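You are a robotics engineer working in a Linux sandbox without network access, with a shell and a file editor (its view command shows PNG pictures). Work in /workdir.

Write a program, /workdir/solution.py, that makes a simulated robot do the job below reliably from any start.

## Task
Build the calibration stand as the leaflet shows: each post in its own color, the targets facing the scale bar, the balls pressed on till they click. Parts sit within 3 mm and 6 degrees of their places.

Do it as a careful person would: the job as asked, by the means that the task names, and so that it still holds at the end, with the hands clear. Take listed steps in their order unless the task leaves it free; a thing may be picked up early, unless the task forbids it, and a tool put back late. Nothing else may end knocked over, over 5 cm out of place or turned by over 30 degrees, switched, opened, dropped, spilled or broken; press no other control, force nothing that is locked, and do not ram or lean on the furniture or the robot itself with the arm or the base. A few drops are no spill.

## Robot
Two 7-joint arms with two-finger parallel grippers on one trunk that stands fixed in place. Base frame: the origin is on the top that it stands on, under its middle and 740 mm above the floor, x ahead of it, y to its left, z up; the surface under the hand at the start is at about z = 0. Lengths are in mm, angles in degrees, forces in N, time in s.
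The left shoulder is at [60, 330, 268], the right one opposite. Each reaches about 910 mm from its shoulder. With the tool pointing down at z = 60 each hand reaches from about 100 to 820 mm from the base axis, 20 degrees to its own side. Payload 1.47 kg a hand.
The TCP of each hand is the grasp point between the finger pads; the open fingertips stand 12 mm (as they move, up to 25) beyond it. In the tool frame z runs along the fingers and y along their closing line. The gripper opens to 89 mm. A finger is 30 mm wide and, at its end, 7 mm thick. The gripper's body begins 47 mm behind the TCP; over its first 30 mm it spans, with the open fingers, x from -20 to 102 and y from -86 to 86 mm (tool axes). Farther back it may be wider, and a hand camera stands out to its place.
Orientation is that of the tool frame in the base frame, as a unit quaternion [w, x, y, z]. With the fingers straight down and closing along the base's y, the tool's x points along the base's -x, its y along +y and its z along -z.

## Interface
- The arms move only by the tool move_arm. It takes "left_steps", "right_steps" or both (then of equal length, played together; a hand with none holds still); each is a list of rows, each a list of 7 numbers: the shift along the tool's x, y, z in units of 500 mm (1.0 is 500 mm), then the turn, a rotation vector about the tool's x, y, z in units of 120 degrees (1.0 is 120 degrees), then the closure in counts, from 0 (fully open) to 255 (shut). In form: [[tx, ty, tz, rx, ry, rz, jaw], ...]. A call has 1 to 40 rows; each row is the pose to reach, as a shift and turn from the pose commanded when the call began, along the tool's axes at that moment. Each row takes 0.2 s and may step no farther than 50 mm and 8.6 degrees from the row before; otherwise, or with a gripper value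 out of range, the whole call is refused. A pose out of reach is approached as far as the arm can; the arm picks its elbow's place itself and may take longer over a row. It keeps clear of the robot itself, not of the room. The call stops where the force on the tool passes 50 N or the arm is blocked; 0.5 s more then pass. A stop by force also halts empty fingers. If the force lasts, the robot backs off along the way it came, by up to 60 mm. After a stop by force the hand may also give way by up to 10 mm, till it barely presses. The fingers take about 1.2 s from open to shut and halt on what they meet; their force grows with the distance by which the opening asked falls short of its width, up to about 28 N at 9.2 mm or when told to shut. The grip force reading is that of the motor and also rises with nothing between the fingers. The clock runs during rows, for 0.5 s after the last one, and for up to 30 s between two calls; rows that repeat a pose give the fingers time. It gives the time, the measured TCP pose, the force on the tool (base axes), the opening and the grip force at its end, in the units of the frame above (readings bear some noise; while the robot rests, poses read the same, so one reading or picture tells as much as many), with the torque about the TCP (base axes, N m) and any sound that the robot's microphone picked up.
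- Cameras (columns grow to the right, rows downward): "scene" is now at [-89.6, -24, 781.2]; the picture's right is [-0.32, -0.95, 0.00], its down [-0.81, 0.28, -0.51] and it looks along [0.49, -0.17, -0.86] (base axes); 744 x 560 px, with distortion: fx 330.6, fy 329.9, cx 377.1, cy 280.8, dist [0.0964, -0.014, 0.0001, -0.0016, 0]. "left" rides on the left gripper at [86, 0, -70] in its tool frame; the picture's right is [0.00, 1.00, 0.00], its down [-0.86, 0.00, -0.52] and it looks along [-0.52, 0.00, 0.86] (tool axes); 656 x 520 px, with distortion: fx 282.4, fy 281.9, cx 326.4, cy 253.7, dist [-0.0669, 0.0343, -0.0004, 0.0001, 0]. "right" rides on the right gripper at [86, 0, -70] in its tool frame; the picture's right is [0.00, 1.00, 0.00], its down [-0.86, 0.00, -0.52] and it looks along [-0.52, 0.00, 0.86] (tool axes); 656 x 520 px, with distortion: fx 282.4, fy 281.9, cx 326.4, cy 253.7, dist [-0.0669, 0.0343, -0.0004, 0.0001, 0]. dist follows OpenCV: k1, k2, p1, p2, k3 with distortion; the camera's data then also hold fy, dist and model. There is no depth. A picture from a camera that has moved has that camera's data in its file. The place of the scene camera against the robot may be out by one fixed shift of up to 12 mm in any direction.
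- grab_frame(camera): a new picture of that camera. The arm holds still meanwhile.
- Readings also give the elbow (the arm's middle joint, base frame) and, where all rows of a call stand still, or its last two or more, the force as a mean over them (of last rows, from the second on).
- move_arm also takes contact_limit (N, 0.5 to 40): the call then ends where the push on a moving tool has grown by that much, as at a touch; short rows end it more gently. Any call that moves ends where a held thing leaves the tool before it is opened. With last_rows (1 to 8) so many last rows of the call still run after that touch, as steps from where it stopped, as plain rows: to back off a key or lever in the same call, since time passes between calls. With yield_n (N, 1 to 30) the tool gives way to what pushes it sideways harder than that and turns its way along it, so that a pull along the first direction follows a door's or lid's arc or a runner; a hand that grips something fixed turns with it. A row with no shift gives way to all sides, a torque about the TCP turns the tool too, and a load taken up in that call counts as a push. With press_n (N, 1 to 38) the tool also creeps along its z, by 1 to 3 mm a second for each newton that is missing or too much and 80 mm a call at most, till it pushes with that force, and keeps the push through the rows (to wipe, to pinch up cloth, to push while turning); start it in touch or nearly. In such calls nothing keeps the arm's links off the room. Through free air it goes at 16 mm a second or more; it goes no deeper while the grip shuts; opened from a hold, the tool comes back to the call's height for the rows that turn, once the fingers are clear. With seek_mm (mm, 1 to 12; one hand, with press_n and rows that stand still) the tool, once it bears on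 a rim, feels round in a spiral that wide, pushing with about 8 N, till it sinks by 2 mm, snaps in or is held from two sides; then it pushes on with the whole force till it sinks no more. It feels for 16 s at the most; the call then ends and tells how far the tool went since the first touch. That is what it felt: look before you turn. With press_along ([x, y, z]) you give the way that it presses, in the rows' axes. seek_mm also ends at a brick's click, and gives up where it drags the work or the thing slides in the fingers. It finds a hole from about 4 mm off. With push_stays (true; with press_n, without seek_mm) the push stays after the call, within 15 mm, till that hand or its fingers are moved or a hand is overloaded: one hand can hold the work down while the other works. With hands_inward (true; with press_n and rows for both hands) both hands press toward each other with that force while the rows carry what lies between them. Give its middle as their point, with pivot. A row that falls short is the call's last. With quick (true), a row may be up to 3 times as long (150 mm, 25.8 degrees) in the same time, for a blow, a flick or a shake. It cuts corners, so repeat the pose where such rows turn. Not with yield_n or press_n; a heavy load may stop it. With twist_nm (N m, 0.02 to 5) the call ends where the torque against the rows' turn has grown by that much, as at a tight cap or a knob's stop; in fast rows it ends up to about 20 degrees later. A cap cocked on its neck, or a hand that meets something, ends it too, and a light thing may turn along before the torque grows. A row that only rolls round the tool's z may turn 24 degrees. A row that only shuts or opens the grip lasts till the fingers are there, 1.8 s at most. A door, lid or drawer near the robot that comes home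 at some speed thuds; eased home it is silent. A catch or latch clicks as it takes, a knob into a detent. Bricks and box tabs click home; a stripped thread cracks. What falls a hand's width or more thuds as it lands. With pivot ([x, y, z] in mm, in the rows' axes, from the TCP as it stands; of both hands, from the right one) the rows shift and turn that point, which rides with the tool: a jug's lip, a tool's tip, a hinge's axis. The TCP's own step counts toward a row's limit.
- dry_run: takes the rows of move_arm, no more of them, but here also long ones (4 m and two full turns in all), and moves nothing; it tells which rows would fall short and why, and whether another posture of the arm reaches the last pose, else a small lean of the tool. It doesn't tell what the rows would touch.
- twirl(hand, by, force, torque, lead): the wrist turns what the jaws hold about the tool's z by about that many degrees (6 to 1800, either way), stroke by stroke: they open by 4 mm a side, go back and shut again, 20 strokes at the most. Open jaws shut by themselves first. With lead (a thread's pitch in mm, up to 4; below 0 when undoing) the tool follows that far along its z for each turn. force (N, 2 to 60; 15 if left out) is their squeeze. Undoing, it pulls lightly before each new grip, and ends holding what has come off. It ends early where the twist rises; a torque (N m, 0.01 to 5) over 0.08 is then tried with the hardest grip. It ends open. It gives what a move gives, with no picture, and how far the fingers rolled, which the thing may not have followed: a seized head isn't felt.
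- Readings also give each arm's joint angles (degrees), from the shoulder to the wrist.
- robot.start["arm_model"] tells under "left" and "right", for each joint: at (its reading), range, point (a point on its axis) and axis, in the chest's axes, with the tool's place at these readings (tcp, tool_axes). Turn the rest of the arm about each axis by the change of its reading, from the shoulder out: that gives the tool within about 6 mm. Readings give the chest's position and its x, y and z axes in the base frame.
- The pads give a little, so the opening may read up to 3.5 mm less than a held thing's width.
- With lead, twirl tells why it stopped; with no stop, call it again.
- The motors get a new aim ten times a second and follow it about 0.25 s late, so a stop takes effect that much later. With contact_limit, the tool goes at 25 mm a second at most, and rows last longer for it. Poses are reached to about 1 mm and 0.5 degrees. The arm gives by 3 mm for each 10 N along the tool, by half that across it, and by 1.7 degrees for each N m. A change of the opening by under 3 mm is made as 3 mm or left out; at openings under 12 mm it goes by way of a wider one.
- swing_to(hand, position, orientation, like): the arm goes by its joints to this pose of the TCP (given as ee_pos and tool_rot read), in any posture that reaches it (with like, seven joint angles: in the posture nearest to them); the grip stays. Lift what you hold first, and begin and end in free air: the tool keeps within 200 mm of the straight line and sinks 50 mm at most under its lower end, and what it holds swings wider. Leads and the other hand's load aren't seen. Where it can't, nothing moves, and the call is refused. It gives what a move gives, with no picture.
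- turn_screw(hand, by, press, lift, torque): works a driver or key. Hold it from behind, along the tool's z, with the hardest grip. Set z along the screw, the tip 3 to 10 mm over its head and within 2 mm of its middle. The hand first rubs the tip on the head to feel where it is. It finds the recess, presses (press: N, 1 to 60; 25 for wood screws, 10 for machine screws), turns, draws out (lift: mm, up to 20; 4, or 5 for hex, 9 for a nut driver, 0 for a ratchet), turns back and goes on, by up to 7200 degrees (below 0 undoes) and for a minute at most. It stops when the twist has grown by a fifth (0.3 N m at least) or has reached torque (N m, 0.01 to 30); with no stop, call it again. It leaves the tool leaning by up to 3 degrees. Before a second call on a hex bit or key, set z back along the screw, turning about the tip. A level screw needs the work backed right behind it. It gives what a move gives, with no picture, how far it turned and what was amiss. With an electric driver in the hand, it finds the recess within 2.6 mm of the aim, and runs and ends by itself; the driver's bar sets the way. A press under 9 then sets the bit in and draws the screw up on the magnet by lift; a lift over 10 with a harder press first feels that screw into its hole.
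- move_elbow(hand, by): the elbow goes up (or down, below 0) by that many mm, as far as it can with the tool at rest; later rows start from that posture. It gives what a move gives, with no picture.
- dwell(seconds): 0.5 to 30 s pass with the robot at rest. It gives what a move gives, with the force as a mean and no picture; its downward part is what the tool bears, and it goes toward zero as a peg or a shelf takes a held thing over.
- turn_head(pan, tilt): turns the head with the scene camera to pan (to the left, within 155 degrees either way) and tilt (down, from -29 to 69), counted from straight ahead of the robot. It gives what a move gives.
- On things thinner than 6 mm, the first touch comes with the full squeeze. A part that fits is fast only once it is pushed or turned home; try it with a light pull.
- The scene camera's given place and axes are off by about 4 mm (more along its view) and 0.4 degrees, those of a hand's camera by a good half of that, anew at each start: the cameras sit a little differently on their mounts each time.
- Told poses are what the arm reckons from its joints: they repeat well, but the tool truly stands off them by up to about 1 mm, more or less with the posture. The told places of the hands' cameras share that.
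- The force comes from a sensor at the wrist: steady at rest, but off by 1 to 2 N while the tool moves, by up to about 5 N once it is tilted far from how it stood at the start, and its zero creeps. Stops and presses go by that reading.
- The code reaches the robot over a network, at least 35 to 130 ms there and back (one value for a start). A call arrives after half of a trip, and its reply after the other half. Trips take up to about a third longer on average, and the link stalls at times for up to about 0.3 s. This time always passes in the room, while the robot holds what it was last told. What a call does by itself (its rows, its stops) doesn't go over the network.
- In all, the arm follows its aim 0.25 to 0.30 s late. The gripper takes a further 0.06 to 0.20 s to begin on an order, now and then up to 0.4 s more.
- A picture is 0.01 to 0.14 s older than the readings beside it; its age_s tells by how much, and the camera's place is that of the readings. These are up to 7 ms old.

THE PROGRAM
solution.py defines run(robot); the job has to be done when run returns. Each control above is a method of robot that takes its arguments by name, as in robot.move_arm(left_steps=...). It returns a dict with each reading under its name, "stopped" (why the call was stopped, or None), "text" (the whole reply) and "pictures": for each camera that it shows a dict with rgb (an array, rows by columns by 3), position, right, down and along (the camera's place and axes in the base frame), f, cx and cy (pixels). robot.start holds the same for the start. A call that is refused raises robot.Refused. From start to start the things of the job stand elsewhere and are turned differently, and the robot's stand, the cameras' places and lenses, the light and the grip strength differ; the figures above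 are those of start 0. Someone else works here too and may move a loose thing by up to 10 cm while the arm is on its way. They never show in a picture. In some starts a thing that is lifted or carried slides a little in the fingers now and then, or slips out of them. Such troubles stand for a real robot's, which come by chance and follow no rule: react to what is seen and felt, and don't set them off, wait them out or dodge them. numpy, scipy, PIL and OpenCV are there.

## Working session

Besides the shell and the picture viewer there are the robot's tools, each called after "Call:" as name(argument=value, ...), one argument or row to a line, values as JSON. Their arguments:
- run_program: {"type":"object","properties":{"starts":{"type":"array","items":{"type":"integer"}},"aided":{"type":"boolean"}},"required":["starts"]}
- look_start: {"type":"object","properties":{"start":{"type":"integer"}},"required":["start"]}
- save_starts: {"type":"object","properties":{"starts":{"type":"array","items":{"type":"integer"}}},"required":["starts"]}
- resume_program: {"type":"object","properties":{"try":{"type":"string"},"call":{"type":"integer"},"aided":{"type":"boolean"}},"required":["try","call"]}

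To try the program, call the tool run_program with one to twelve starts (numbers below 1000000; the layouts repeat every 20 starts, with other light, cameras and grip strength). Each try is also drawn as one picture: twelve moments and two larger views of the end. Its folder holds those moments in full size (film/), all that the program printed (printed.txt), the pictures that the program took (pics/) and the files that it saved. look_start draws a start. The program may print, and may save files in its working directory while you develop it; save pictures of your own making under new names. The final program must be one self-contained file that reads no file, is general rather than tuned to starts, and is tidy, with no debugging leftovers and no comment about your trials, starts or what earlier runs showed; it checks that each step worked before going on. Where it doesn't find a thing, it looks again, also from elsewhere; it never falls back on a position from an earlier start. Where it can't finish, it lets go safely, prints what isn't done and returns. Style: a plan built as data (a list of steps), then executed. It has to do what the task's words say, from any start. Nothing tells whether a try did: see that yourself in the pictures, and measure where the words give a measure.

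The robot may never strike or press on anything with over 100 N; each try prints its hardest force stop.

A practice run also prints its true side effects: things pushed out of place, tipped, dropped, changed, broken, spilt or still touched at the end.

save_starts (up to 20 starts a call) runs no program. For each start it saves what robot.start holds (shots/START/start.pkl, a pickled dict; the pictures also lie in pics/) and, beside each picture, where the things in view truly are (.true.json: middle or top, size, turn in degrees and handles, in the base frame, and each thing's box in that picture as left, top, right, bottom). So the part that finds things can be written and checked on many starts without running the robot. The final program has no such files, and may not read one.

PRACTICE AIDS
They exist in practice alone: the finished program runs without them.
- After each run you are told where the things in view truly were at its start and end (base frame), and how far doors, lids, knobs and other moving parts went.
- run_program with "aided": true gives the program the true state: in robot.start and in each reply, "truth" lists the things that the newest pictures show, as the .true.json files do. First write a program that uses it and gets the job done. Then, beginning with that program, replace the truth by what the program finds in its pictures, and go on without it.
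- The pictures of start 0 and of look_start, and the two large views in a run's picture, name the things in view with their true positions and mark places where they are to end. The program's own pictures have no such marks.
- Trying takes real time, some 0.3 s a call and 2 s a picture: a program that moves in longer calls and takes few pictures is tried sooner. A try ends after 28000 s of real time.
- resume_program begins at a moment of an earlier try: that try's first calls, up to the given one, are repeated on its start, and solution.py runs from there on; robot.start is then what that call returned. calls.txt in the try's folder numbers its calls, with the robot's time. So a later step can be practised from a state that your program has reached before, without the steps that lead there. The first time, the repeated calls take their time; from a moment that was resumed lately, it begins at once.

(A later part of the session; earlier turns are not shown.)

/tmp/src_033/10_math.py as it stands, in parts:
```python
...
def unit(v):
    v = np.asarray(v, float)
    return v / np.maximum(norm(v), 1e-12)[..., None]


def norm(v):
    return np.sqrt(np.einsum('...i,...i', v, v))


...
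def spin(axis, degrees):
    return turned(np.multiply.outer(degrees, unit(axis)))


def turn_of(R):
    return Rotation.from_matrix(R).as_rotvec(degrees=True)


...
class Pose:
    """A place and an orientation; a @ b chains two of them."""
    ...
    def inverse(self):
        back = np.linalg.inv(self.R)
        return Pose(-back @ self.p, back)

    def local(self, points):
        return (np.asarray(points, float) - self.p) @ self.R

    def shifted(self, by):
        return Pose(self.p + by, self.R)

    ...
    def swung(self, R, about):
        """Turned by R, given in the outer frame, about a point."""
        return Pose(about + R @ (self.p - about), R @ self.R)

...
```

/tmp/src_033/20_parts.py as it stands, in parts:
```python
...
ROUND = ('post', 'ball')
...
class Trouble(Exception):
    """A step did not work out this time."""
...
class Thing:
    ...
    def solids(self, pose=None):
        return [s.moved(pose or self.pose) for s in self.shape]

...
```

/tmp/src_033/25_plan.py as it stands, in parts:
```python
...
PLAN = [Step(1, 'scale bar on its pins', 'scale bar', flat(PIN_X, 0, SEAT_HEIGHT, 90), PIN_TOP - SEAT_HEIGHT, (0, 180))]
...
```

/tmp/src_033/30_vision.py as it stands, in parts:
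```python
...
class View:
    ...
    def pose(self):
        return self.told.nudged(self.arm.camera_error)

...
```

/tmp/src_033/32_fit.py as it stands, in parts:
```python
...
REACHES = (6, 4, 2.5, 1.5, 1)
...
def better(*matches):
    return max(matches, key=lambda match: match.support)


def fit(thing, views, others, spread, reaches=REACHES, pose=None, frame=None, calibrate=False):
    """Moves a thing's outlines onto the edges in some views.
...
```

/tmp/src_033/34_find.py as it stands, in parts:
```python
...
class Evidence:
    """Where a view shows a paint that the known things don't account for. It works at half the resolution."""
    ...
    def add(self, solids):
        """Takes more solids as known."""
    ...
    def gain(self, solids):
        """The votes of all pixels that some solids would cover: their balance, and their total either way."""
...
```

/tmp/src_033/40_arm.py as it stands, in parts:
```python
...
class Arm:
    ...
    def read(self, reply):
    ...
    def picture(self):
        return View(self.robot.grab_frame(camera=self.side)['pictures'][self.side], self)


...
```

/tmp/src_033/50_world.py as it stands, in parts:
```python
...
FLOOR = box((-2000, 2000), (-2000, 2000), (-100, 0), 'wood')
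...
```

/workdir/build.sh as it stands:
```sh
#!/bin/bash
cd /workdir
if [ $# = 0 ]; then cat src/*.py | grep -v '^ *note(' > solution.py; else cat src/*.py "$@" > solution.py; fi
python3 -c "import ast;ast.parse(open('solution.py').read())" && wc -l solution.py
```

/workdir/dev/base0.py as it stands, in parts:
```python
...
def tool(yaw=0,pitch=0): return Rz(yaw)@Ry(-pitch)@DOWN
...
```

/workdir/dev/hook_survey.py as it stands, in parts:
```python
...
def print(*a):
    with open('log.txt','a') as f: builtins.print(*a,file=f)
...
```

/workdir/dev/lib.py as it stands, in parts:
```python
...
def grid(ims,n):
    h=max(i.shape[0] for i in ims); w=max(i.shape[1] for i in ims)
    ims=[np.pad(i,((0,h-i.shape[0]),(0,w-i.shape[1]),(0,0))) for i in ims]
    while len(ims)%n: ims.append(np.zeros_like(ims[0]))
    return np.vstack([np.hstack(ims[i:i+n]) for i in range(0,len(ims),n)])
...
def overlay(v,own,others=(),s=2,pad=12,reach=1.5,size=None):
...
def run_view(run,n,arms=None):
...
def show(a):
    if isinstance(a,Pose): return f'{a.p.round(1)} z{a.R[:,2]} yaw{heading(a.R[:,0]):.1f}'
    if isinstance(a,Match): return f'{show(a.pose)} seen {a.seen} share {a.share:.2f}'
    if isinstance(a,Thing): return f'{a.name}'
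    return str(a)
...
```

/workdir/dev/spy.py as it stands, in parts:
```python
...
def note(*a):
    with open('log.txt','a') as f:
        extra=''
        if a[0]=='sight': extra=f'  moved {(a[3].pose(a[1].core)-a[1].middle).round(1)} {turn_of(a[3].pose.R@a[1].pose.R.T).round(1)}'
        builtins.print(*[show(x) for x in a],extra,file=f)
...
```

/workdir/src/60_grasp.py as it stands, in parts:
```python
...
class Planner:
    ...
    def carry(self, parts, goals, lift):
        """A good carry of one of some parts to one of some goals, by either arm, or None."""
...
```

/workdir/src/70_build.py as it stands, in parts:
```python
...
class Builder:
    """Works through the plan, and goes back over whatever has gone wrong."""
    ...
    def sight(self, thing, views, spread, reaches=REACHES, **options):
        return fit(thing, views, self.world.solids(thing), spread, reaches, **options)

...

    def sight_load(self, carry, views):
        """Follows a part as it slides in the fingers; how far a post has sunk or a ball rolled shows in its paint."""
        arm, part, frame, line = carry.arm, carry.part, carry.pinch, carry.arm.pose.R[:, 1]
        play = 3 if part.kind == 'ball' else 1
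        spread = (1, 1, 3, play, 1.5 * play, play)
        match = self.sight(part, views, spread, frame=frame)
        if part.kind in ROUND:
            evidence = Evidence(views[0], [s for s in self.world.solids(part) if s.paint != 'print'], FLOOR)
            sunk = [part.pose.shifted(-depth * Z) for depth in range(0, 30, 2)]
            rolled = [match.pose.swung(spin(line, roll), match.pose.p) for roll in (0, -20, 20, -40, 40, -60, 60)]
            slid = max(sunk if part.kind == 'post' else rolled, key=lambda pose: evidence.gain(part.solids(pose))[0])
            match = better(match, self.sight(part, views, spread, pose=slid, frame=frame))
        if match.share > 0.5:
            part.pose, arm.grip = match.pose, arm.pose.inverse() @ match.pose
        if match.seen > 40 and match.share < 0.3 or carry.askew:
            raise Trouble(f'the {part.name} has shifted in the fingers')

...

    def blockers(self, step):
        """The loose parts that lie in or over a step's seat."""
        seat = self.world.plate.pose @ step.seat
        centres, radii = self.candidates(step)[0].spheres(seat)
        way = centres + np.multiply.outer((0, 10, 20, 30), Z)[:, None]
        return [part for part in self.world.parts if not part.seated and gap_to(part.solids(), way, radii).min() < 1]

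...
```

```bash
cd /workdir && cat dev/lib.py; cat dev/slide_test.py | head -40; cat dev/ov.py
```

```text
import sys,glob,pickle,json,time,types
for f in sorted(glob.glob('/workdir/src/*.py')): exec(compile(open(f).read(),f,'exec'))
np.set_printoptions(precision=2,suppress=True,linewidth=170)
CAMERA_MOUNT = Pose((86, 0, -70), spin(Y, -31.1) @ spin(Z, 90))
class FakeArm:
    def __init__(s,side): s.side=side; s.camera_error=np.zeros(6); s.calibrated=False
def load_views(path,arms=None):
    arms=arms or {s:FakeArm(s) for s in ('left','right')}; out=[]
    for d in pickle.load(open(path,'rb')):
        v=View.__new__(View); v.__dict__.update(d); v.arm=arms[d['arm']]; v.told=Pose(*d['told']); v.tool=Pose(*d['tool']); v.told=v.tool@CAMERA_MOUNT if 'mount' not in d else v.told
        v.rgb=d['rgb'].astype(np.float32); v.fingers=finger_solids(v.opening); v.robot_range=np.where(v.hidden,0,np.inf).astype(np.float32); out.append(v)
    return out
def bgr(v,mask=False):
    im=np.clip((v.rgb*v.gain)[...,::-1],0,255).astype(np.uint8).copy()
    if mask:
        m=np.isfinite(v.robot_range)
        cs,_=cv2.findContours(m.astype(np.uint8),cv2.RETR_LIST,cv2.CHAIN_APPROX_NONE); cv2.drawContours(im,cs,-1,(255,0,255),1)
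    return im
def grid(ims,n):
    h=max(i.shape[0] for i in ims); w=max(i.shape[1] for i in ims)
    ims=[np.pad(i,((0,h-i.shape[0]),(0,w-i.shape[1]),(0,0))) for i in ims]
    while len(ims)%n: ims.append(np.zeros_like(ims[0]))
    return np.vstack([np.hstack(ims[i:i+n]) for i in range(0,len(ims),n)])
def old_view(run,name,arms):
    o=pickle.load(open(f'/workdir/runs/{run}/{name}.pkl','rb')); side,p=list(o['pictures'].items())[0]
    v=View.__new__(View); v.arm=arms[side]
    U,_,Vt=np.linalg.svd(np.array([p['right'],p['down'],p['along']]).T); v.told=Pose(p['position'],U@Vt)
    v.focal=np.array([p['f'],p['fy']]); v.centre=np.array([p['cx'],p['cy']]); v.lens=np.array(p['dist'],float); v.rgb=p['rgb'].astype(np.float32)
    v.tool=v.told@CAMERA_MOUNT.inverse(); v.opening=88.9; v.fingers=finger_solids(88.9)
    v.hidden=np.zeros(v.rgb.shape[:2],bool); v.hidden[440:]=True; v.hidden[370:,:200]=True; v.hidden[370:,450:]=True; v.balance(); v.o=o
    return v
def overlay(v,own,others=(),s=2,pad=12,reach=1.5,size=None):
    f=find_edges(v,own,list(others),reach)
    if f is None: return np.zeros((10,10,3),np.uint8)
    P,n,off,plain=f; uv=v.pixels(P)
    allp=v.pixels(np.vstack([q.outline(v.pose.p,3)[0] for q in own]))
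    lo=np.clip(allp.min(0).astype(int)-pad,0,[600,480]); hi=np.clip(allp.max(0).astype(int)+pad,lo+10,[656,520])
    if size: s=size/max(hi-lo)
    im=cv2.resize((255*np.clip((v.rgb*v.gain)[lo[1]:hi[1],lo[0]:hi[0],::-1]/255,0,1)**.75).astype(np.uint8),None,fx=s,fy=s,interpolation=cv2.INTER_CUBIC)
    for a,o,p in zip(((uv-lo+.5)*s-.5).round().astype(int),off,plain):
        cv2.circle(im,tuple(int(b) for b in a),1,(0,255,0) if abs(o)<1.2 and p>.15 else (0,0,255),-1)
    return im
def truth(start):
    out=[]
    for f in glob.glob(f'/workdir/shots/{start%20}/pics/*.true.json'):
        for t in json.load(open(f))['things']:
            if not any(t['name']==o['name'] and t['centre']==o['centre'] for o in out): out.append(t)
    return out
def rundir(run): return glob.glob(f'/workdir/runs/*{run}')[0]
def run_view(run,n,arms=None):
    d=pickle.load(open(f'{rundir(run)}/view{n:03d}.pkl','rb')); v=View.__new__(View); v.__dict__.update(d)
    v.arm=arms[d['arm']] if arms else FakeArm(d['arm'])
    if not arms: v.arm.camera_error=d['error']
    v.told=Pose(*d['told']); v.tool=Pose(*d['tool']); v.rgb=cv2.imdecode(d['jpg'],-1); v.gain=np.float32(d['gain']); v.fingers=finger_solids(v.opening)
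    r=cv2.imdecode(d['robot_range'],-1); v.robot_range=np.where(r==255,np.inf,r*4.).astype(np.float16)
    w=World(); w.table=Solid('box',Pose(d['table'][0]),d['table'][1],'wood')
    for t,(p,lost,seated) in zip(w.things,d['world']): t.pose=p and Pose(*p); t.lost=lost or not p; t.seated=None if seated is None else PLAN[seated]
    w.unseen=[]; v.w=w; v.load=None if d['load'] is None else w.things[d['load']]
    return v
def numbers(run): return sorted(int(f[-7:-4]) for f in glob.glob(f'{rundir(run)}/view*.pkl'))
def show(a):
    if isinstance(a,Pose): return f'{a.p.round(1)} z{a.R[:,2]} yaw{heading(a.R[:,0]):.1f}'
    if isinstance(a,Match): return f'{show(a.pose)} seen {a.seen} share {a.share:.2f}'
    if isinstance(a,Thing): return f'{a.name}'
    return str(a)
VERBOSE=False
def note(*a):
    if VERBOSE: print(*[show(x) for x in a])
def true_pose(t):
    c=np.array(t['centre'],float); n=t['name']
    if 'plate' in n: return 'plate',flat(c[0],c[1])
    if n=='leaflet': return n,flat(c[0],c[1],0,t['yaw']+90)@flat(-97,0)
    if n=='scale bar': return n,flat(c[0],c[1],c[2]-6,t['yaw'])
    if 'post' in n: return n,flat(c[0],c[1],t['foot_top_z'][0])
    if 'target' in n: return 'target',flat(c[0],c[1],t['foot_top_z'][0],t['yaw']+90)
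    if 'ball' in n: return 'ball',flat(c[0],c[1],c[2]+5)
def replay(run,k):
    rec=pickle.load(open(f'{rundir(run)}/finds.pkl','rb'))[k]; arms={s:FakeArm(s) for s in('left','right')}
    for s,e in rec['errors'].items(): arms[s].camera_error=e
    V=[run_view(run,n,arms) for n in rec['views']]; w=World(); w.table=Solid('box',Pose(rec['table'][0]),rec['table'][1],'wood')
    for t,(p,lost,seated) in zip(w.things,rec['world']): t.pose=p and Pose(*p); t.lost=lost; t.seated=None if seated is None else PLAN[seated]
    return w,[w.things[i] for i in rec['things']],V,rec
exec(open('/workdir/dev/lib.py').read())
import re
for d in sorted(glob.glob(sys.argv[1])):
    run=d.split('/')[-1]; first=False
    try: L=open(d+'/log.txt').read().split('\n')
    except OSError: continue
    for i,l in enumerate(L):
        if l.startswith('carry') and 'post in' in l: first=True
        if l.startswith(('TROUBLE','insert')): first=False
        m=re.match(r'sight plate #(\d+)',l)
        if first and m:
            first=False; n=int(m.group(1)); v=run_view(run,n); part=v.load
            if not part: continue
            line=v.tool.R[:,1]; frame=Pose(v.tool((0,0,8)),np.c_[unit(np.cross(line,-Z)),line,unit(line[2]*line-Z)])
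            S=v.w.solids(part); t=time.time(); E=Evidence(v,[],FLOOR)
            slips=np.arange(-4,30,2); out=[]; best=[]
            for k in (2,1):
                g=np.array([E.gain(part.solids(part.pose.shifted(-s*Z))[:k])[0] for s in slips]); s=slips[g.argmax()]
                best.append(s); out.append(f'slip {s:2d} by {g.max()-g[2]:4.0f}')
            if max(best)<=0: continue
            for s0 in (0,*best):
                mm=fit(part,[v],S,(1,1,3,1,1.5,1),(6,4,2.5,1.5,1),part.pose.shifted(-max(s0,0)*Z),frame)
                dz=(mm.pose.p-part.pose.p)[2]
                out.append(f'{dz:5.1f} {angle(mm.pose.R[:,2],part.pose.R[:,2]):3.1f} s{mm.support:3.0f} g{E.gain(part.solids(mm.pose))[0]:4.0f}')
            ins=next((x for x in L[i:] if x.startswith('insert')),'')
            print(run[:3]+run[9:],n,part.name[:3],' | '.join(out),re.findall(r'-?[\d.]+',ins.split(']')[0])[2:3])
exec(open('/workdir/dev/lib.py').read())
# usage: ov.py run n:index ...   (index into world.things; 0 leaflet 1 plate 2 rack 3 strip 4 case 5 lens 6 bar 7-9 balls 10 red 11 yellow 12 blue 13,14 targets; L = load; A = whole picture)
run=sys.argv[1]; ims=[]; size=480
for a in sys.argv[2:]:
    n,i=a.split(':'); v=run_view(run,int(n))
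    if i=='A':
        im=bgr(v,False)
        for t in v.w.things:
            if t.pose and not t.lost:
                f=find_edges(v,t.solids(),v.w.solids(t),1.5)
                if f:
                    for u,o,p in zip(v.pixels(f[0]).round().astype(int),f[2],f[3]): cv2.circle(im,tuple(map(int,u)),0,(0,255,0) if abs(o)<1.2 and p>.15 else (0,0,255),-1)
    elif i=='R': im=bgr(v,False)
    else:
        t=v.load if i=='L' else v.w.things[int(i)]
        m=fit(t,[v],v.w.solids(t),(1,1,1,1,1,1),(3,2,1))
        im=overlay(v,t.solids(m.pose),v.w.solids(t),size=size,pad=20)
    cv2.putText(im,a,(4,14),0,.5,(255,255,0),1); ims.append(im)
cv2.imwrite('/workdir/v/a.png',grid(ims,3 if ims[0].shape[1]>600 else 4))
```

```bash
cd /workdir && export OMP_NUM_THREADS=1 OPENBLAS_NUM_THREADS=1 && cat > /tmp/t154.py <<'EOF'
exec(open('/workdir/dev/lib.py').read())
run='037_start154'; ims=[]
for n in (129,136,138,247,249):
    v=run_view(run,n); part=v.load
    if part is None: continue
    line=v.tool.R[:,1]; frame=Pose(v.tool((0,0,8)),np.c_[unit(np.cross(line,-Z)),line,unit(line[2]*line-Z)])
    S=v.w.solids(part); print(n,show(part.pose))
    ms=[]
    for dz in (0,4,8,12,16):
        m=fit(part,[v],S,(1,1,3,1,1.5,1),REACHES,part.pose.shifted(-dz*Z),frame); ms.append(m)
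        print('   ',dz,show(m),round(m.support))
    for m in (ms[0],better(*ms)): ims.append(overlay(v,part.solids(m.pose),S,size=380,pad=20))
cv2.imwrite('/workdir/v/a.png',grid(ims,4))
EOF
python3 /tmp/t154.py
```

```text
136 [316.9 -47.4  82.4] z[-0.01  0.    1.  ] yaw-0.0
    0 [313.  -47.2  80. ] z[ 0.08 -0.    1.  ] yaw0.8 seen 448 share 0.57 60
    4 [311.9 -47.1  76.7] z[ 0.09 -0.01  1.  ] yaw0.8 seen 452 share 0.65 134
    8 [317.6 -47.4  71.8] z[-0.02 -0.    1.  ] yaw0.7 seen 438 share 0.97 408
    12 [317.6 -47.4  71.7] z[-0.02 -0.    1.  ] yaw0.7 seen 438 share 0.97 408
    16 [317.6 -47.4  71.7] z[-0.02 -0.    1.  ] yaw0.7 seen 438 share 0.97 408
138 [317.2 -48.3  40.4] z[0.01 0.01 1.  ] yaw0.3
    0 [315.2 -47.9  38.9] z[0.04 0.   1.  ] yaw1.2 seen 449 share 0.57 61
    4 [316.5 -48.2  36.5] z[0.03 0.01 1.  ] yaw0.4 seen 449 share 0.70 179
    8 [321.9 -48.7  32.4] z[-0.08  0.02  1.  ] yaw0.2 seen 432 share 0.96 400
    12 [322.  -48.7  32.3] z[-0.08  0.02  1.  ] yaw0.2 seen 429 share 0.96 395
    16 [319.5 -48.6  24.7] z[-0.02  0.01  1.  ] yaw0.3 seen 393 share 0.56 47
247 [317.   47.2  82.3] z[0.   0.01 1.  ] yaw-0.1
    0 [320.3  46.8  80.4] z[-0.05  0.01  1.  ] yaw0.1 seen 191 share 0.58 31
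    4 [317.   47.8  81. ] z[ 0.01 -0.01  1.  ] yaw-0.4 seen 206 share 0.69 78
    8 [317.   47.7  80.8] z[ 0.01 -0.01  1.  ] yaw-0.4 seen 203 share 0.70 83
    12 [317.8  47.4  76.1] z[ 0.04 -0.01  1.  ] yaw-2.9 seen 162 share 0.41 -30
    16 [318.3  48.1  69.2] z[ 0.01 -0.01  1.  ] yaw-0.4 seen 169 share 0.55 17
249 [317.1  48.1  40. ] z[-0.01  0.    1.  ] yaw0.1
    0 [320.6  47.3  39. ] z[-0.06  0.02  1.  ] yaw0.8 seen 186 share 0.63 48
    4 [319.2  47.   39.2] z[-0.04  0.03  1.  ] yaw0.9 seen 170 share 0.66 54
    8 [319.2  46.3  32.4] z[-0.02  0.06  1.  ] yaw1.3 seen 171 share 0.63 45
    12 [319.   46.3  31.7] z[0.01 0.04 1.  ] yaw0.9 seen 145 share 0.61 31
    16 [321.1  46.8  31. ] z[-0.03  0.03  1.  ] yaw0.7 seen 141 share 0.56 17
```

View /workdir/v/a.png

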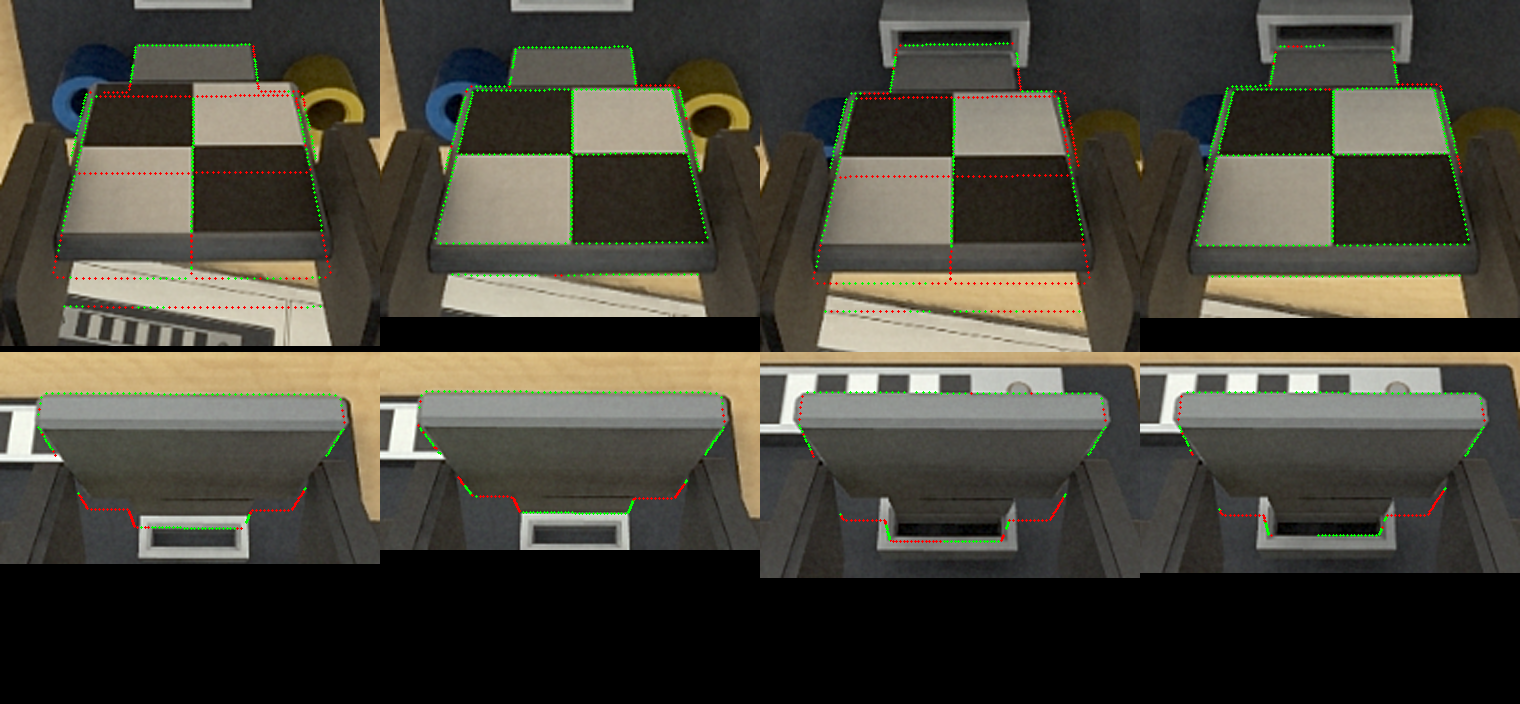

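```bash
cd /workdir && export OMP_NUM_THREADS=1 OPENBLAS_NUM_THREADS=1 && for d in runs/*; do n=$(ls $d/view*.pkl 2>/dev/null | wc -l); [ $n -gt 0 ] && echo -n "$(basename $d | cut -c1-3) "; done | tr ' ' '\n' | uniq -c | tr '\n' ' '; echo; cat > /tmp/bench.py <<'EOF'
exec(open('/workdir/dev/lib.py').read())
import re
out=[]
for d in sorted(sum([glob.glob(g) for g in sys.argv[2:]],[])):
    run=d.split('/')[-1]
    try: L=open(d+'/log.txt').read().split('\n')
    except OSError: continue
    first=False
    for i,l in enumerate(L):
        if l.startswith('carry'): first=l.startswith(('carry target','carry scale'))
        if l.startswith(('TROUBLE','insert')): first=False
        m=re.match(r'sight plate #(\d+)',l)
        if first and m:
            first=False; n=int(m.group(1))
            try: v=run_view(run,n)
            except Exception as e: continue
            part=v.load
            if not part: continue
            line=v.tool.R[:,1]; frame=Pose(v.tool((0,0,12)),np.c_[unit(np.cross(line,-Z)),line,unit(line[2]*line-Z)])
            S=v.w.solids(part); sp=(1,1,3,1,1.5,1)
            m0=fit(part,[v],S,sp,REACHES,None,frame); mt=fit(part,[v],S,sp,(2,1.5,1),None,frame)
            ms=[(dz,r,fit(part,[v],S,sp,(4,2.5,1.5,1),part.pose.shifted(-dz*Z).swung(spin(line,r),frame.p),frame)) for dz in (0,5,10,15,20) for r in (0,-7,7)] if m0.share<0.88 else []
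            def desc(m):
                dp=frame.R.T@(m.pose.p-part.pose.p); t=frame.R.T@turn_of(m.pose.R@part.pose.R.T)
                return f'x{dp[0]:5.1f} z{dp[2]:5.1f} r{t[1]:5.1f} {m.share:.2f} s{m.support:4.0f}'
            back=part.kind=='target' and part.pose.local(v.pose.p)[0]>-3
            ins=[x for x in L[i:i+40] if x.startswith(('insert','TROUBLE'))][:1]
            best=max(ms,key=lambda a:a[2].support) if ms else None
            print(run[:3]+'_'+run[9:],n,part.kind[:3],'BACK' if back else 'face',desc(m0),'|',desc(mt),'|',desc(best[2]) if best else '', ins and (re.findall(r'-?[\d.]+',ins[0].split(']')[0])[2:3] or ins[0][:30]),flush=True)
EOF
(python3 /tmp/bench.py x 'runs/02[0-3]_*' > /tmp/b1.txt & python3 /tmp/bench.py x 'runs/02[4-8]_*' 'runs/037_*' > /tmp/b2.txt; wait); cat /tmp/b1.txt /tmp/b2.txt > /tmp/b.txt; wc -l /tmp/b.txt; awk -F'|' 'length($3)>20' /tmp/b.txt | grep " tar "
```

```text
      1 005       8 006       1 007       6 008       4 009       8 010      10 011       8 012       8 015       8 016       5 017      12 018       6 019      12 020      12 021      12 024       1 026       1 031       1 032       4 037 
123 /tmp/b.txt
020_81 154 tar face x  4.0 z  0.6 r  4.7 0.58 s  73 | x  2.5 z  0.4 r  3.2 0.66 s 143 | x -0.5 z  5.5 r -0.6 0.98 s 432 ['17.45']
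020_86 180 tar face x -0.3 z  0.3 r -0.0 0.87 s 322 | x -0.3 z  0.3 r -0.0 0.87 s 315 | x -1.0 z  0.1 r -0.9 0.95 s 383 ['-0.94']
021_103 266 tar face x -0.1 z -0.2 r -0.4 0.85 s 304 | x -0.3 z -0.3 r -0.6 0.93 s 366 | x -0.9 z -0.3 r -1.3 0.92 s 358 ['-0.79']
021_94 136 tar face x -0.3 z  0.0 r -0.2 0.85 s 303 | x -0.2 z  0.0 r -0.1 0.84 s 298 | x -1.0 z -0.2 r -1.2 0.92 s 366 ['10.24']
021_97 155 tar BACK x -2.8 z  3.9 r -3.6 0.87 s 119 | x -0.5 z  2.1 r -0.3 0.77 s  87 | x -2.1 z  3.2 r -2.6 0.91 s 130 ['-0.95']
024_110 151 tar face x -0.9 z  0.2 r -0.7 0.87 s 285 | x -0.9 z  0.2 r -0.7 0.87 s 285 | x -0.9 z  0.2 r -0.7 0.87 s 287 ['-0.75']
024_113 240 tar face x  0.2 z -0.4 r  0.0 0.84 s 276 | x  0.1 z -0.3 r -0.1 0.85 s 285 | x -1.4 z  0.9 r -1.8 0.87 s 289 ['0.74']
037_127 144 tar face x  2.2 z -0.5 r  2.9 0.64 s 126 | x  2.2 z -0.5 r  2.9 0.65 s 130 | x -1.2 z  4.6 r -1.1 0.97 s 408 ['-0.54']
037_154 136 tar face x  3.9 z  2.4 r  4.9 0.56 s  55 | x  0.3 z  0.1 r  0.2 0.50 s  -4 | x -1.0 z 10.5 r -1.1 0.99 s 426 ['19.75']
037_154 247 tar BACK x -3.3 z  2.0 r -2.9 0.58 s  32 | x -1.8 z  1.8 r -1.5 0.56 s  21 | x  0.0 z  1.4 r  0.3 0.70 s  82 ['11.26']
```

```bash
cd /workdir && grep -c " tar face" /tmp/b.txt; grep "BACK" /tmp/b.txt; echo; grep " bar " /tmp/b.txt | cut -c1-150
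```

```text
72
020_81 193 tar BACK x  3.1 z -4.6 r  2.5 1.00 s 122 | x  3.2 z -4.9 r  2.6 0.98 s 121 |  ['13.82']
020_89 127 tar BACK x -0.8 z -0.7 r -1.3 0.91 s 124 | x -0.9 z -0.7 r -1.3 0.91 s 124 |  ['-0.16']
020_89 146 tar BACK x -1.6 z -0.1 r -1.8 0.97 s 141 | x -1.6 z -0.1 r -1.8 0.97 s 141 |  ['10.49']
021_92 173 tar BACK x -1.8 z -0.1 r -2.0 0.93 s 133 | x -1.8 z -0.2 r -2.0 0.97 s 143 |  ['11.99']
021_97 155 tar BACK x -2.8 z  3.9 r -3.6 0.87 s 119 | x -0.5 z  2.1 r -0.3 0.77 s  87 | x -2.1 z  3.2 r -2.6 0.91 s 130 ['-0.95']
024_109 127 tar BACK x -1.8 z -0.0 r -1.6 0.91 s 122 | x -1.8 z -0.0 r -1.6 0.91 s 121 |  ['11.3']
024_109 148 tar BACK x -1.2 z -0.4 r -1.9 0.95 s 133 | x -1.2 z -0.4 r -1.9 0.95 s 133 |  ['-0.25']
024_112 152 tar BACK x -1.0 z -0.3 r -1.5 0.95 s 132 | x -1.0 z -0.3 r -1.6 0.95 s 134 |  ['-0.46']
037_129 128 tar BACK x -1.1 z -0.3 r -1.6 0.92 s 132 | x -1.1 z -0.3 r -1.6 0.94 s 136 |  ['-0.61']
037_129 149 tar BACK x -1.3 z -0.3 r -1.8 0.92 s 128 | x -1.3 z -0.3 r -1.8 0.92 s 128 |  ['10.09']
037_154 247 tar BACK x -3.3 z  2.0 r -2.9 0.58 s  32 | x -1.8 z  1.8 r -1.5 0.56 s  21 | x  0.0 z  1.4 r  0.3 0.70 s  82 ['11.26']

020_80 99 bar face x  0.2 z -0.1 r  0.2 0.99 s 562 | x  0.2 z -0.1 r  0.2 0.99 s 560 |  ['0.07']
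020_81 108 bar face x  0.5 z  0.0 r  0.1 0.98 s 343 | x  0.5 z  0.0 r  0.1 0.98 s 343 |  ['16.63']
020_82 124 bar face x  0.0 z -0.1 r -0.0 0.98 s 566 | x  0.0 z -0.0 r -0.0 0.98 s 568 |  ['17.36']
020_83 108 bar face x  0.8 z -0.6 r  0.5 0.96 s 514 | x  0.8 z -0.6 r  0.5 0.96 s 522 |  ['-1.04']
020_84 107 bar face x  0.3 z -0.2 r  0.1 0.99 s 516 | x  0.3 z -0.3 r  0.1 0.99 s 516 |  ['-0.27']
020_85 95 bar face x  0.0 z -0.1 r -0.1 1.00 s 539 | x  0.0 z -0.0 r -0.1 1.00 s 539 |  ['-0.31']
020_86 154 bar face x  0.2 z -0.2 r  0.1 1.00 s 514 | x  0.2 z -0.2 r  0.1 1.00 s 515 |  ['0.24']
020_87 108 bar face x  0.7 z -0.5 r  0.4 0.94 s 522 | x  0.7 z -0.5 r  0.4 0.94 s 520 |  ['0.27']
020_88 103 bar face x -0.6 z  0.4 r -0.3 0.87 s 461 | x -0.6 z  0.4 r -0.3 0.88 s 464 | x  0.8 z -0.6 r  0.4 0.89 s 480 ['17.36']
020_89 104 bar face x -0.0 z -0.0 r -0.1 0.99 s 571 | x -0.0 z -0.0 r -0.0 0.99 s 573 |  ['0.47']
020_90 98 bar face x  0.6 z -0.1 r  0.0 0.98 s 374 | x  0.6 z -0.1 r  0.0 0.99 s 376 |  ['0.32']
020_91 145 bar face x -1.5 z  0.5 r -0.7 0.49 s  -9 | x -1.7 z  0.8 r -0.8 0.59 s  70 | x  1.4 z  6.6 r  1.1 0.77 s 201 ['-0.35']
021_100 101 bar face x  0.2 z -0.1 r  0.1 0.96 s 531 | x  0.2 z -0.1 r  0.1 0.96 s 531 |  ['-0.49']
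021_101 106 bar face x  0.9 z -0.1 r  0.1 0.94 s 315 | x  1.0 z -0.1 r  0.1 0.94 s 315 |  ['-0.54']
021_102 101 bar face x  0.3 z -0.3 r  0.1 0.96 s 546 | x  0.3 z -0.3 r  0.1 0.96 s 546 |  ['-0.28']
021_103 214 bar face x -0.3 z  0.1 r -0.1 0.90 s 456 | x -0.3 z  0.1 r -0.1 0.90 s 460 |  ['15.96']
021_92 126 bar face x -0.3 z  2.2 r -1.6 0.92 s 502 | x -0.3 z  2.2 r -1.6 0.93 s 508 |  ['-0.56']
021_93 138 bar face x -0.3 z  0.2 r -0.2 0.92 s 452 | x -0.3 z  0.2 r -0.2 0.92 s 450 |  ['-0.18']
021_94 109 bar face x -0.0 z -0.0 r -0.0 0.99 s 559 | x -0.0 z  0.0 r -0.0 0.99 s 559 |  ['16.47']
021_95 97 bar face x  0.4 z -0.3 r  0.3 0.98 s 514 | x  0.4 z -0.3 r  0.3 0.98 s 514 |  ['0.21']
021_96 107 bar face x  0.0 z  0.0 r  0.0 0.99 s 530 | x  0.0 z  0.0 r  0.0 0.99 s 528 |  ['-0.18']
021_97 107 bar face x  0.3 z -0.0 r -0.1 0.94 s 352 | x  0.3 z -0.0 r -0.1 0.94 s 350 |  ['0.26']
021_98 101 bar face x  0.6 z -0.4 r  0.3 0.89 s 476 | x  0.6 z -0.4 r  0.3 0.89 s 470 |  ['0.09']
021_99 117 bar face x  0.9 z -0.7 r  0.4 0.96 s 533 | x  0.9 z -0.7 r  0.4 0.96 s 535 |  ['0.']
024_104 104 bar face x  0.3 z -0.3 r  0.1 1.00 s 484 | x  0.3 z -0.3 r  0.1 1.00 s 484 |  ['0.09']
024_105 94 bar face x  0.1 z -0.3 r  0.1 1.00 s 524 | x  0.1 z -0.3 r  0.1 1.00 s 523 |  ['-0.12']
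024_106 109 bar face x  0.1 z -0.1 r  0.0 1.00 s 529 | x  0.1 z -0.1 r  0.0 1.00 s 529 |  ['0.13']
024_107 112 bar face x -0.6 z  0.5 r -0.2 0.86 s 425 | x -0.6 z  0.5 r -0.2 0.85 s 419 | x  1.0 z -0.7 r  0.6 0.85 s 431 ['17.81']
024_108 101 bar face x -0.0 z  0.1 r -0.1 0.95 s 562 | x -0.0 z  0.1 r -0.1 0.95 s 565 |  ['16.95']
024_109 104 bar face x -0.1 z  0.1 r -0.1 0.98 s 548 | x -0.1 z  0.1 r -0.1 0.98 s 550 |  ['0.25']
024_110 104 bar face x  0.6 z -0.2 r  0.0 0.98 s 384 | x  0.6 z -0.2 r  0.0 0.98 s 383 |  ['0.4']
024_111 110 bar face x  0.3 z -0.1 r -0.1 0.97 s 335 | x  0.3 z -0.1 r -0.1 0.97 s 338 |  ['0.71']
024_112 106 bar face x  0.2 z -0.1 r -0.0 0.98 s 514 | x  0.2 z -0.1 r -0.0 0.98 s 514 |  ['-0.44']
024_113 105 bar face x  0.7 z  3.8 r  0.4 0.95 s 435 | x  0.1 z  0.1 r -3.2 0.47 s -37 |  ['0.05']
024_114 109 bar face x  0.1 z -0.1 r  0.0 0.99 s 558 | x  0.1 z -0.0 r  0.0 0.99 s 556 |  ['0.81']
024_115 104 bar face x  0.3 z -0.2 r  0.2 0.97 s 553 | x  0.3 z -0.2 r  0.2 0.97 s 555 |  ['0.11']
037_127 112 bar face x -0.6 z  0.4 r -0.2 0.86 s 444 | x -0.6 z  0.4 r -0.2 0.86 s 444 | x  0.8 z -0.5 r  0.5 0.90 s 486 ['17.19']
037_129 102 bar face x -0.0 z -0.1 r -0.2 0.92 s 502 | x -0.0 z -0.1 r -0.2 0.91 s 498 |  ['18.58']
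037_145 134 bar face x  0.3 z -0.2 r  0.1 0.99 s 539 | x  0.3 z -0.2 r  0.1 0.99 s 539 |  ['0.05']
037_154 107 bar face x  0.1 z -0.0 r -0.0 0.94 s 513 | x  0.1 z -0.0 r -0.0 0.94 s 509 |  ['17.71']
```

```bash
cd /workdir && python3 - <<'EOF'
p='src/70_build.py'; s=open(p).read()
old=s[s.index("    def sight_load(self, carry, views):"):s.index("    def blockers(self, step):")]
new='''    def fit_load(self, carry, views):
        """Finds a held part, which may have sunk or rolled in the fingers; a round one shows how far by its paint."""
        part, line = carry.part, carry.arm.pose.R[:, 1]
        frame = Pose(carry.arm.pose(carry.grasp.point), np.c_[unit(np.cross(line, -Z)), line, unit(line[2] * line - Z)])
        play = 3 if part.kind == 'ball' else 1
        spread = (1, 1, 3, play, 1.5 * play, play)
        match, guesses = self.sight(part, views, spread, frame=frame), []
        if part.kind in ROUND:
            evidence = Evidence(views[0], [s for s in self.world.solids(part) if s.paint != 'print'], FLOOR)
            sunk = [part.pose.shifted(-depth * Z) for depth in range(0, 30, 2)]
            rolled = [match.pose.swung(spin(line, roll), match.pose.p) for roll in (0, -20, 20, -40, 40, -60, 60)]
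            poses = sunk if part.kind == 'post' else rolled
            guesses = [max(poses, key=lambda pose: evidence.gain(part.solids(pose))[0])]
        elif match.share < 0.9:
            guesses = [part.pose.shifted(-depth * Z).swung(spin(line, roll), frame.p)
                       for depth in range(0, 25, 5) for roll in (0, -7, 7)]
        return better(match, *(self.sight(part, views, spread, REACHES[1:], pose=pose, frame=frame) for pose in guesses))

    def sight_load(self, carry, views):
        """Follows a part as it slides in the fingers."""
        arm, part, match = carry.arm, carry.part, self.fit_load(carry, views)
        note('load', part, match, (match.pose.p - part.pose.p).round(1))
        if match.share > 0.5:
            part.pose, arm.grip = match.pose, arm.pose.inverse() @ match.pose
        if match.seen > 40 and match.share < 0.3 or carry.askew:
            raise Trouble(f'the {part.name} has shifted in the fingers')

    def is_astray(self, step, carry, tolerance):
        """Looks whether the held part's foot has come down beside its seat; a ball tells that by its click instead."""
        if step.onto:
            return False
        foot = (self.world.plate.pose @ step.seat).local(self.fit_load(carry, [carry.arm.picture()]).pose.p)
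        note('astray?', foot, tolerance)
        return norm(foot[:2]) > tolerance

'''
new=new.replace("self.sight(part, views, spread, REACHES[1:], pose=pose, frame=frame)","self.sight(part, views, spread, pose=pose, frame=frame)")
s=s.replace(old,new); open(p,'w').write(s)
EOF
cp /tmp/src_033/60_grasp.py src/60_grasp.py
sed -i 's/fit(part,\[v\],S,sp,(4,2.5,1.5,1),part.pose.shifted/fit(part,[v],S,sp,REACHES,part.pose.shifted/; s/m0.share<0.88/m0.share<0.9/' /tmp/bench.py
export OMP_NUM_THREADS=1 OPENBLAS_NUM_THREADS=1
(python3 /tmp/bench.py x 'runs/02[0-3]_*' > /tmp/b1.txt & python3 /tmp/bench.py x 'runs/02[4-8]_*' 'runs/037_*' > /tmp/b2.txt; wait); cat /tmp/b1.txt /tmp/b2.txt | awk -F'|' 'length($3)>20' | cut -d'|' -f1,3; awk 'length>120' src/*.py | grep -v note
```

```text
020_81 154 tar face x  4.0 z  0.6 r  4.7 0.58 s  73 | x -0.5 z  5.6 r -0.5 0.98 s 433 ['17.45']
020_84 159 tar face x -0.8 z  0.6 r -0.2 0.90 s 335 | x -1.3 z  0.5 r -0.9 0.96 s 389 ['-0.51']
020_86 180 tar face x -0.3 z  0.3 r -0.0 0.87 s 322 | x -1.0 z  0.1 r -0.9 0.95 s 383 ['-0.94']
020_87 134 tar face x -0.4 z  0.1 r -0.3 0.88 s 339 | x -1.2 z -0.1 r -1.3 0.99 s 436 ['-0.61']
020_88 103 bar face x -0.6 z  0.4 r -0.3 0.87 s 461 | x -0.6 z  0.4 r -0.3 0.87 s 461 ['17.36']
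020_91 145 bar face x -1.5 z  0.5 r -0.7 0.49 s  -9 | x  1.4 z  6.6 r  1.1 0.76 s 196 ['-0.35']
021_103 214 bar face x -0.3 z  0.1 r -0.1 0.90 s 456 | x  0.9 z -0.7 r  0.5 0.90 s 464 ['15.96']
021_103 266 tar face x -0.1 z -0.2 r -0.4 0.85 s 304 | x -0.9 z -0.4 r -1.4 0.92 s 358 ['-0.79']
021_94 136 tar face x -0.3 z  0.0 r -0.2 0.85 s 303 | x -1.0 z -0.2 r -1.2 0.92 s 364 ['10.24']
021_97 155 tar BACK x -2.8 z  3.9 r -3.6 0.87 s 119 | x -2.8 z  3.9 r -3.6 0.87 s 119 ['-0.95']
021_98 101 bar face x  0.6 z -0.4 r  0.3 0.89 s 476 | x  0.6 z -0.4 r  0.3 0.89 s 476 ['0.09']
024_105 140 tar face x -0.5 z  0.2 r -0.3 0.88 s 328 | x -1.2 z  0.0 r -1.1 0.93 s 369 ['-0.17']
024_106 158 tar face x -0.5 z  0.2 r -0.2 0.88 s 323 | x -1.1 z  0.0 r -1.0 0.92 s 356 ['10.75']
024_107 112 bar face x -0.6 z  0.5 r -0.2 0.86 s 425 | x -0.6 z  0.5 r -0.2 0.86 s 425 ['17.81']
024_108 148 tar face x  1.1 z -1.6 r -0.7 0.89 s 348 | x  0.9 z -1.7 r -1.0 0.90 s 350 ['-0.47']
024_110 128 tar face x -0.6 z -0.1 r -0.8 0.88 s 296 | x -0.6 z -0.1 r -0.8 0.88 s 296 ['-0.12']
024_110 151 tar face x -0.9 z  0.2 r -0.7 0.87 s 285 | x -0.9 z  0.2 r -0.7 0.87 s 285 ['-0.75']
024_113 240 tar face x  0.2 z -0.4 r  0.0 0.84 s 276 | x -1.5 z  1.1 r -2.0 0.88 s 298 ['0.74']
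024_114 158 tar face x -0.7 z  0.5 r -0.1 0.89 s 327 | x -1.4 z  0.2 r -1.1 0.98 s 403 ['-0.52']
037_127 112 bar face x -0.6 z  0.4 r -0.2 0.86 s 444 | x  0.8 z -0.5 r  0.5 0.88 s 469 ['17.19']
037_127 144 tar face x  2.2 z -0.5 r  2.9 0.64 s 126 | x -1.2 z  4.6 r -1.1 0.97 s 406 ['-0.54']
037_154 136 tar face x  3.9 z  2.4 r  4.9 0.56 s  55 | x -1.0 z 10.5 r -1.1 0.99 s 426 ['19.75']
037_154 247 tar BACK x -3.3 z  2.0 r -2.9 0.58 s  32 | x -0.1 z  1.4 r  0.2 0.70 s  82 ['11.26']
```

```bash
cd /workdir && cat > dev/hook_stress.py <<'EOF'


_lower=Builder.lower; TRIED=set(); RNG=np.random.default_rng(int(time.time()))
def lower(self,step,carry,tool,leeway):
    if not step.onto and step not in TRIED:
        TRIED.add(step); kind=carry.part.kind; big=RNG.random()<0.5
        way=self.world.plate.pose.R[:,0]*RNG.choice([-1,1]) if kind=='target' else spin(Z,RNG.random()*360)@X
        size={'target':(2.2,7),'post':(2.5,17),'bar':(2,2.5)}[kind][int(big)]
        tool,leeway=tool.shifted(size*way),99; note('STRESS',kind,size*way)
    r=_lower(self,step,carry,tool,leeway); note('LOWERED',r)
    return r
Builder.lower=lower
_astray=Builder.is_astray
def is_astray(self,step,carry,tolerance):
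    r=_astray(self,step,carry,tolerance)
    T=self.robot.truth
    if T and not step.onto:
        T=T['things'] if isinstance(T,dict) else T
        t=min(T,key=lambda t:norm(np.array(t['centre'])-carry.part.middle)+1000*(carry.part.name.split()[-1] not in t['name']))
        note('   TRUE off',(self.world.plate.pose@step.seat).local(np.array(t['centre'],float)).round(1),'tilt',t.get('tilt'))
    return r
Builder.is_astray=is_astray
for step in PLAN[6:]: step.stage=9
_perform=Builder.perform
def perform(self,steps):
    if steps[0].onto: raise SystemError('enough')
    return _perform(self,steps)
Builder.perform=perform
EOF
./build.sh dev/spy.py dev/hook_stress.py
```

```text
2327 solution.py
```

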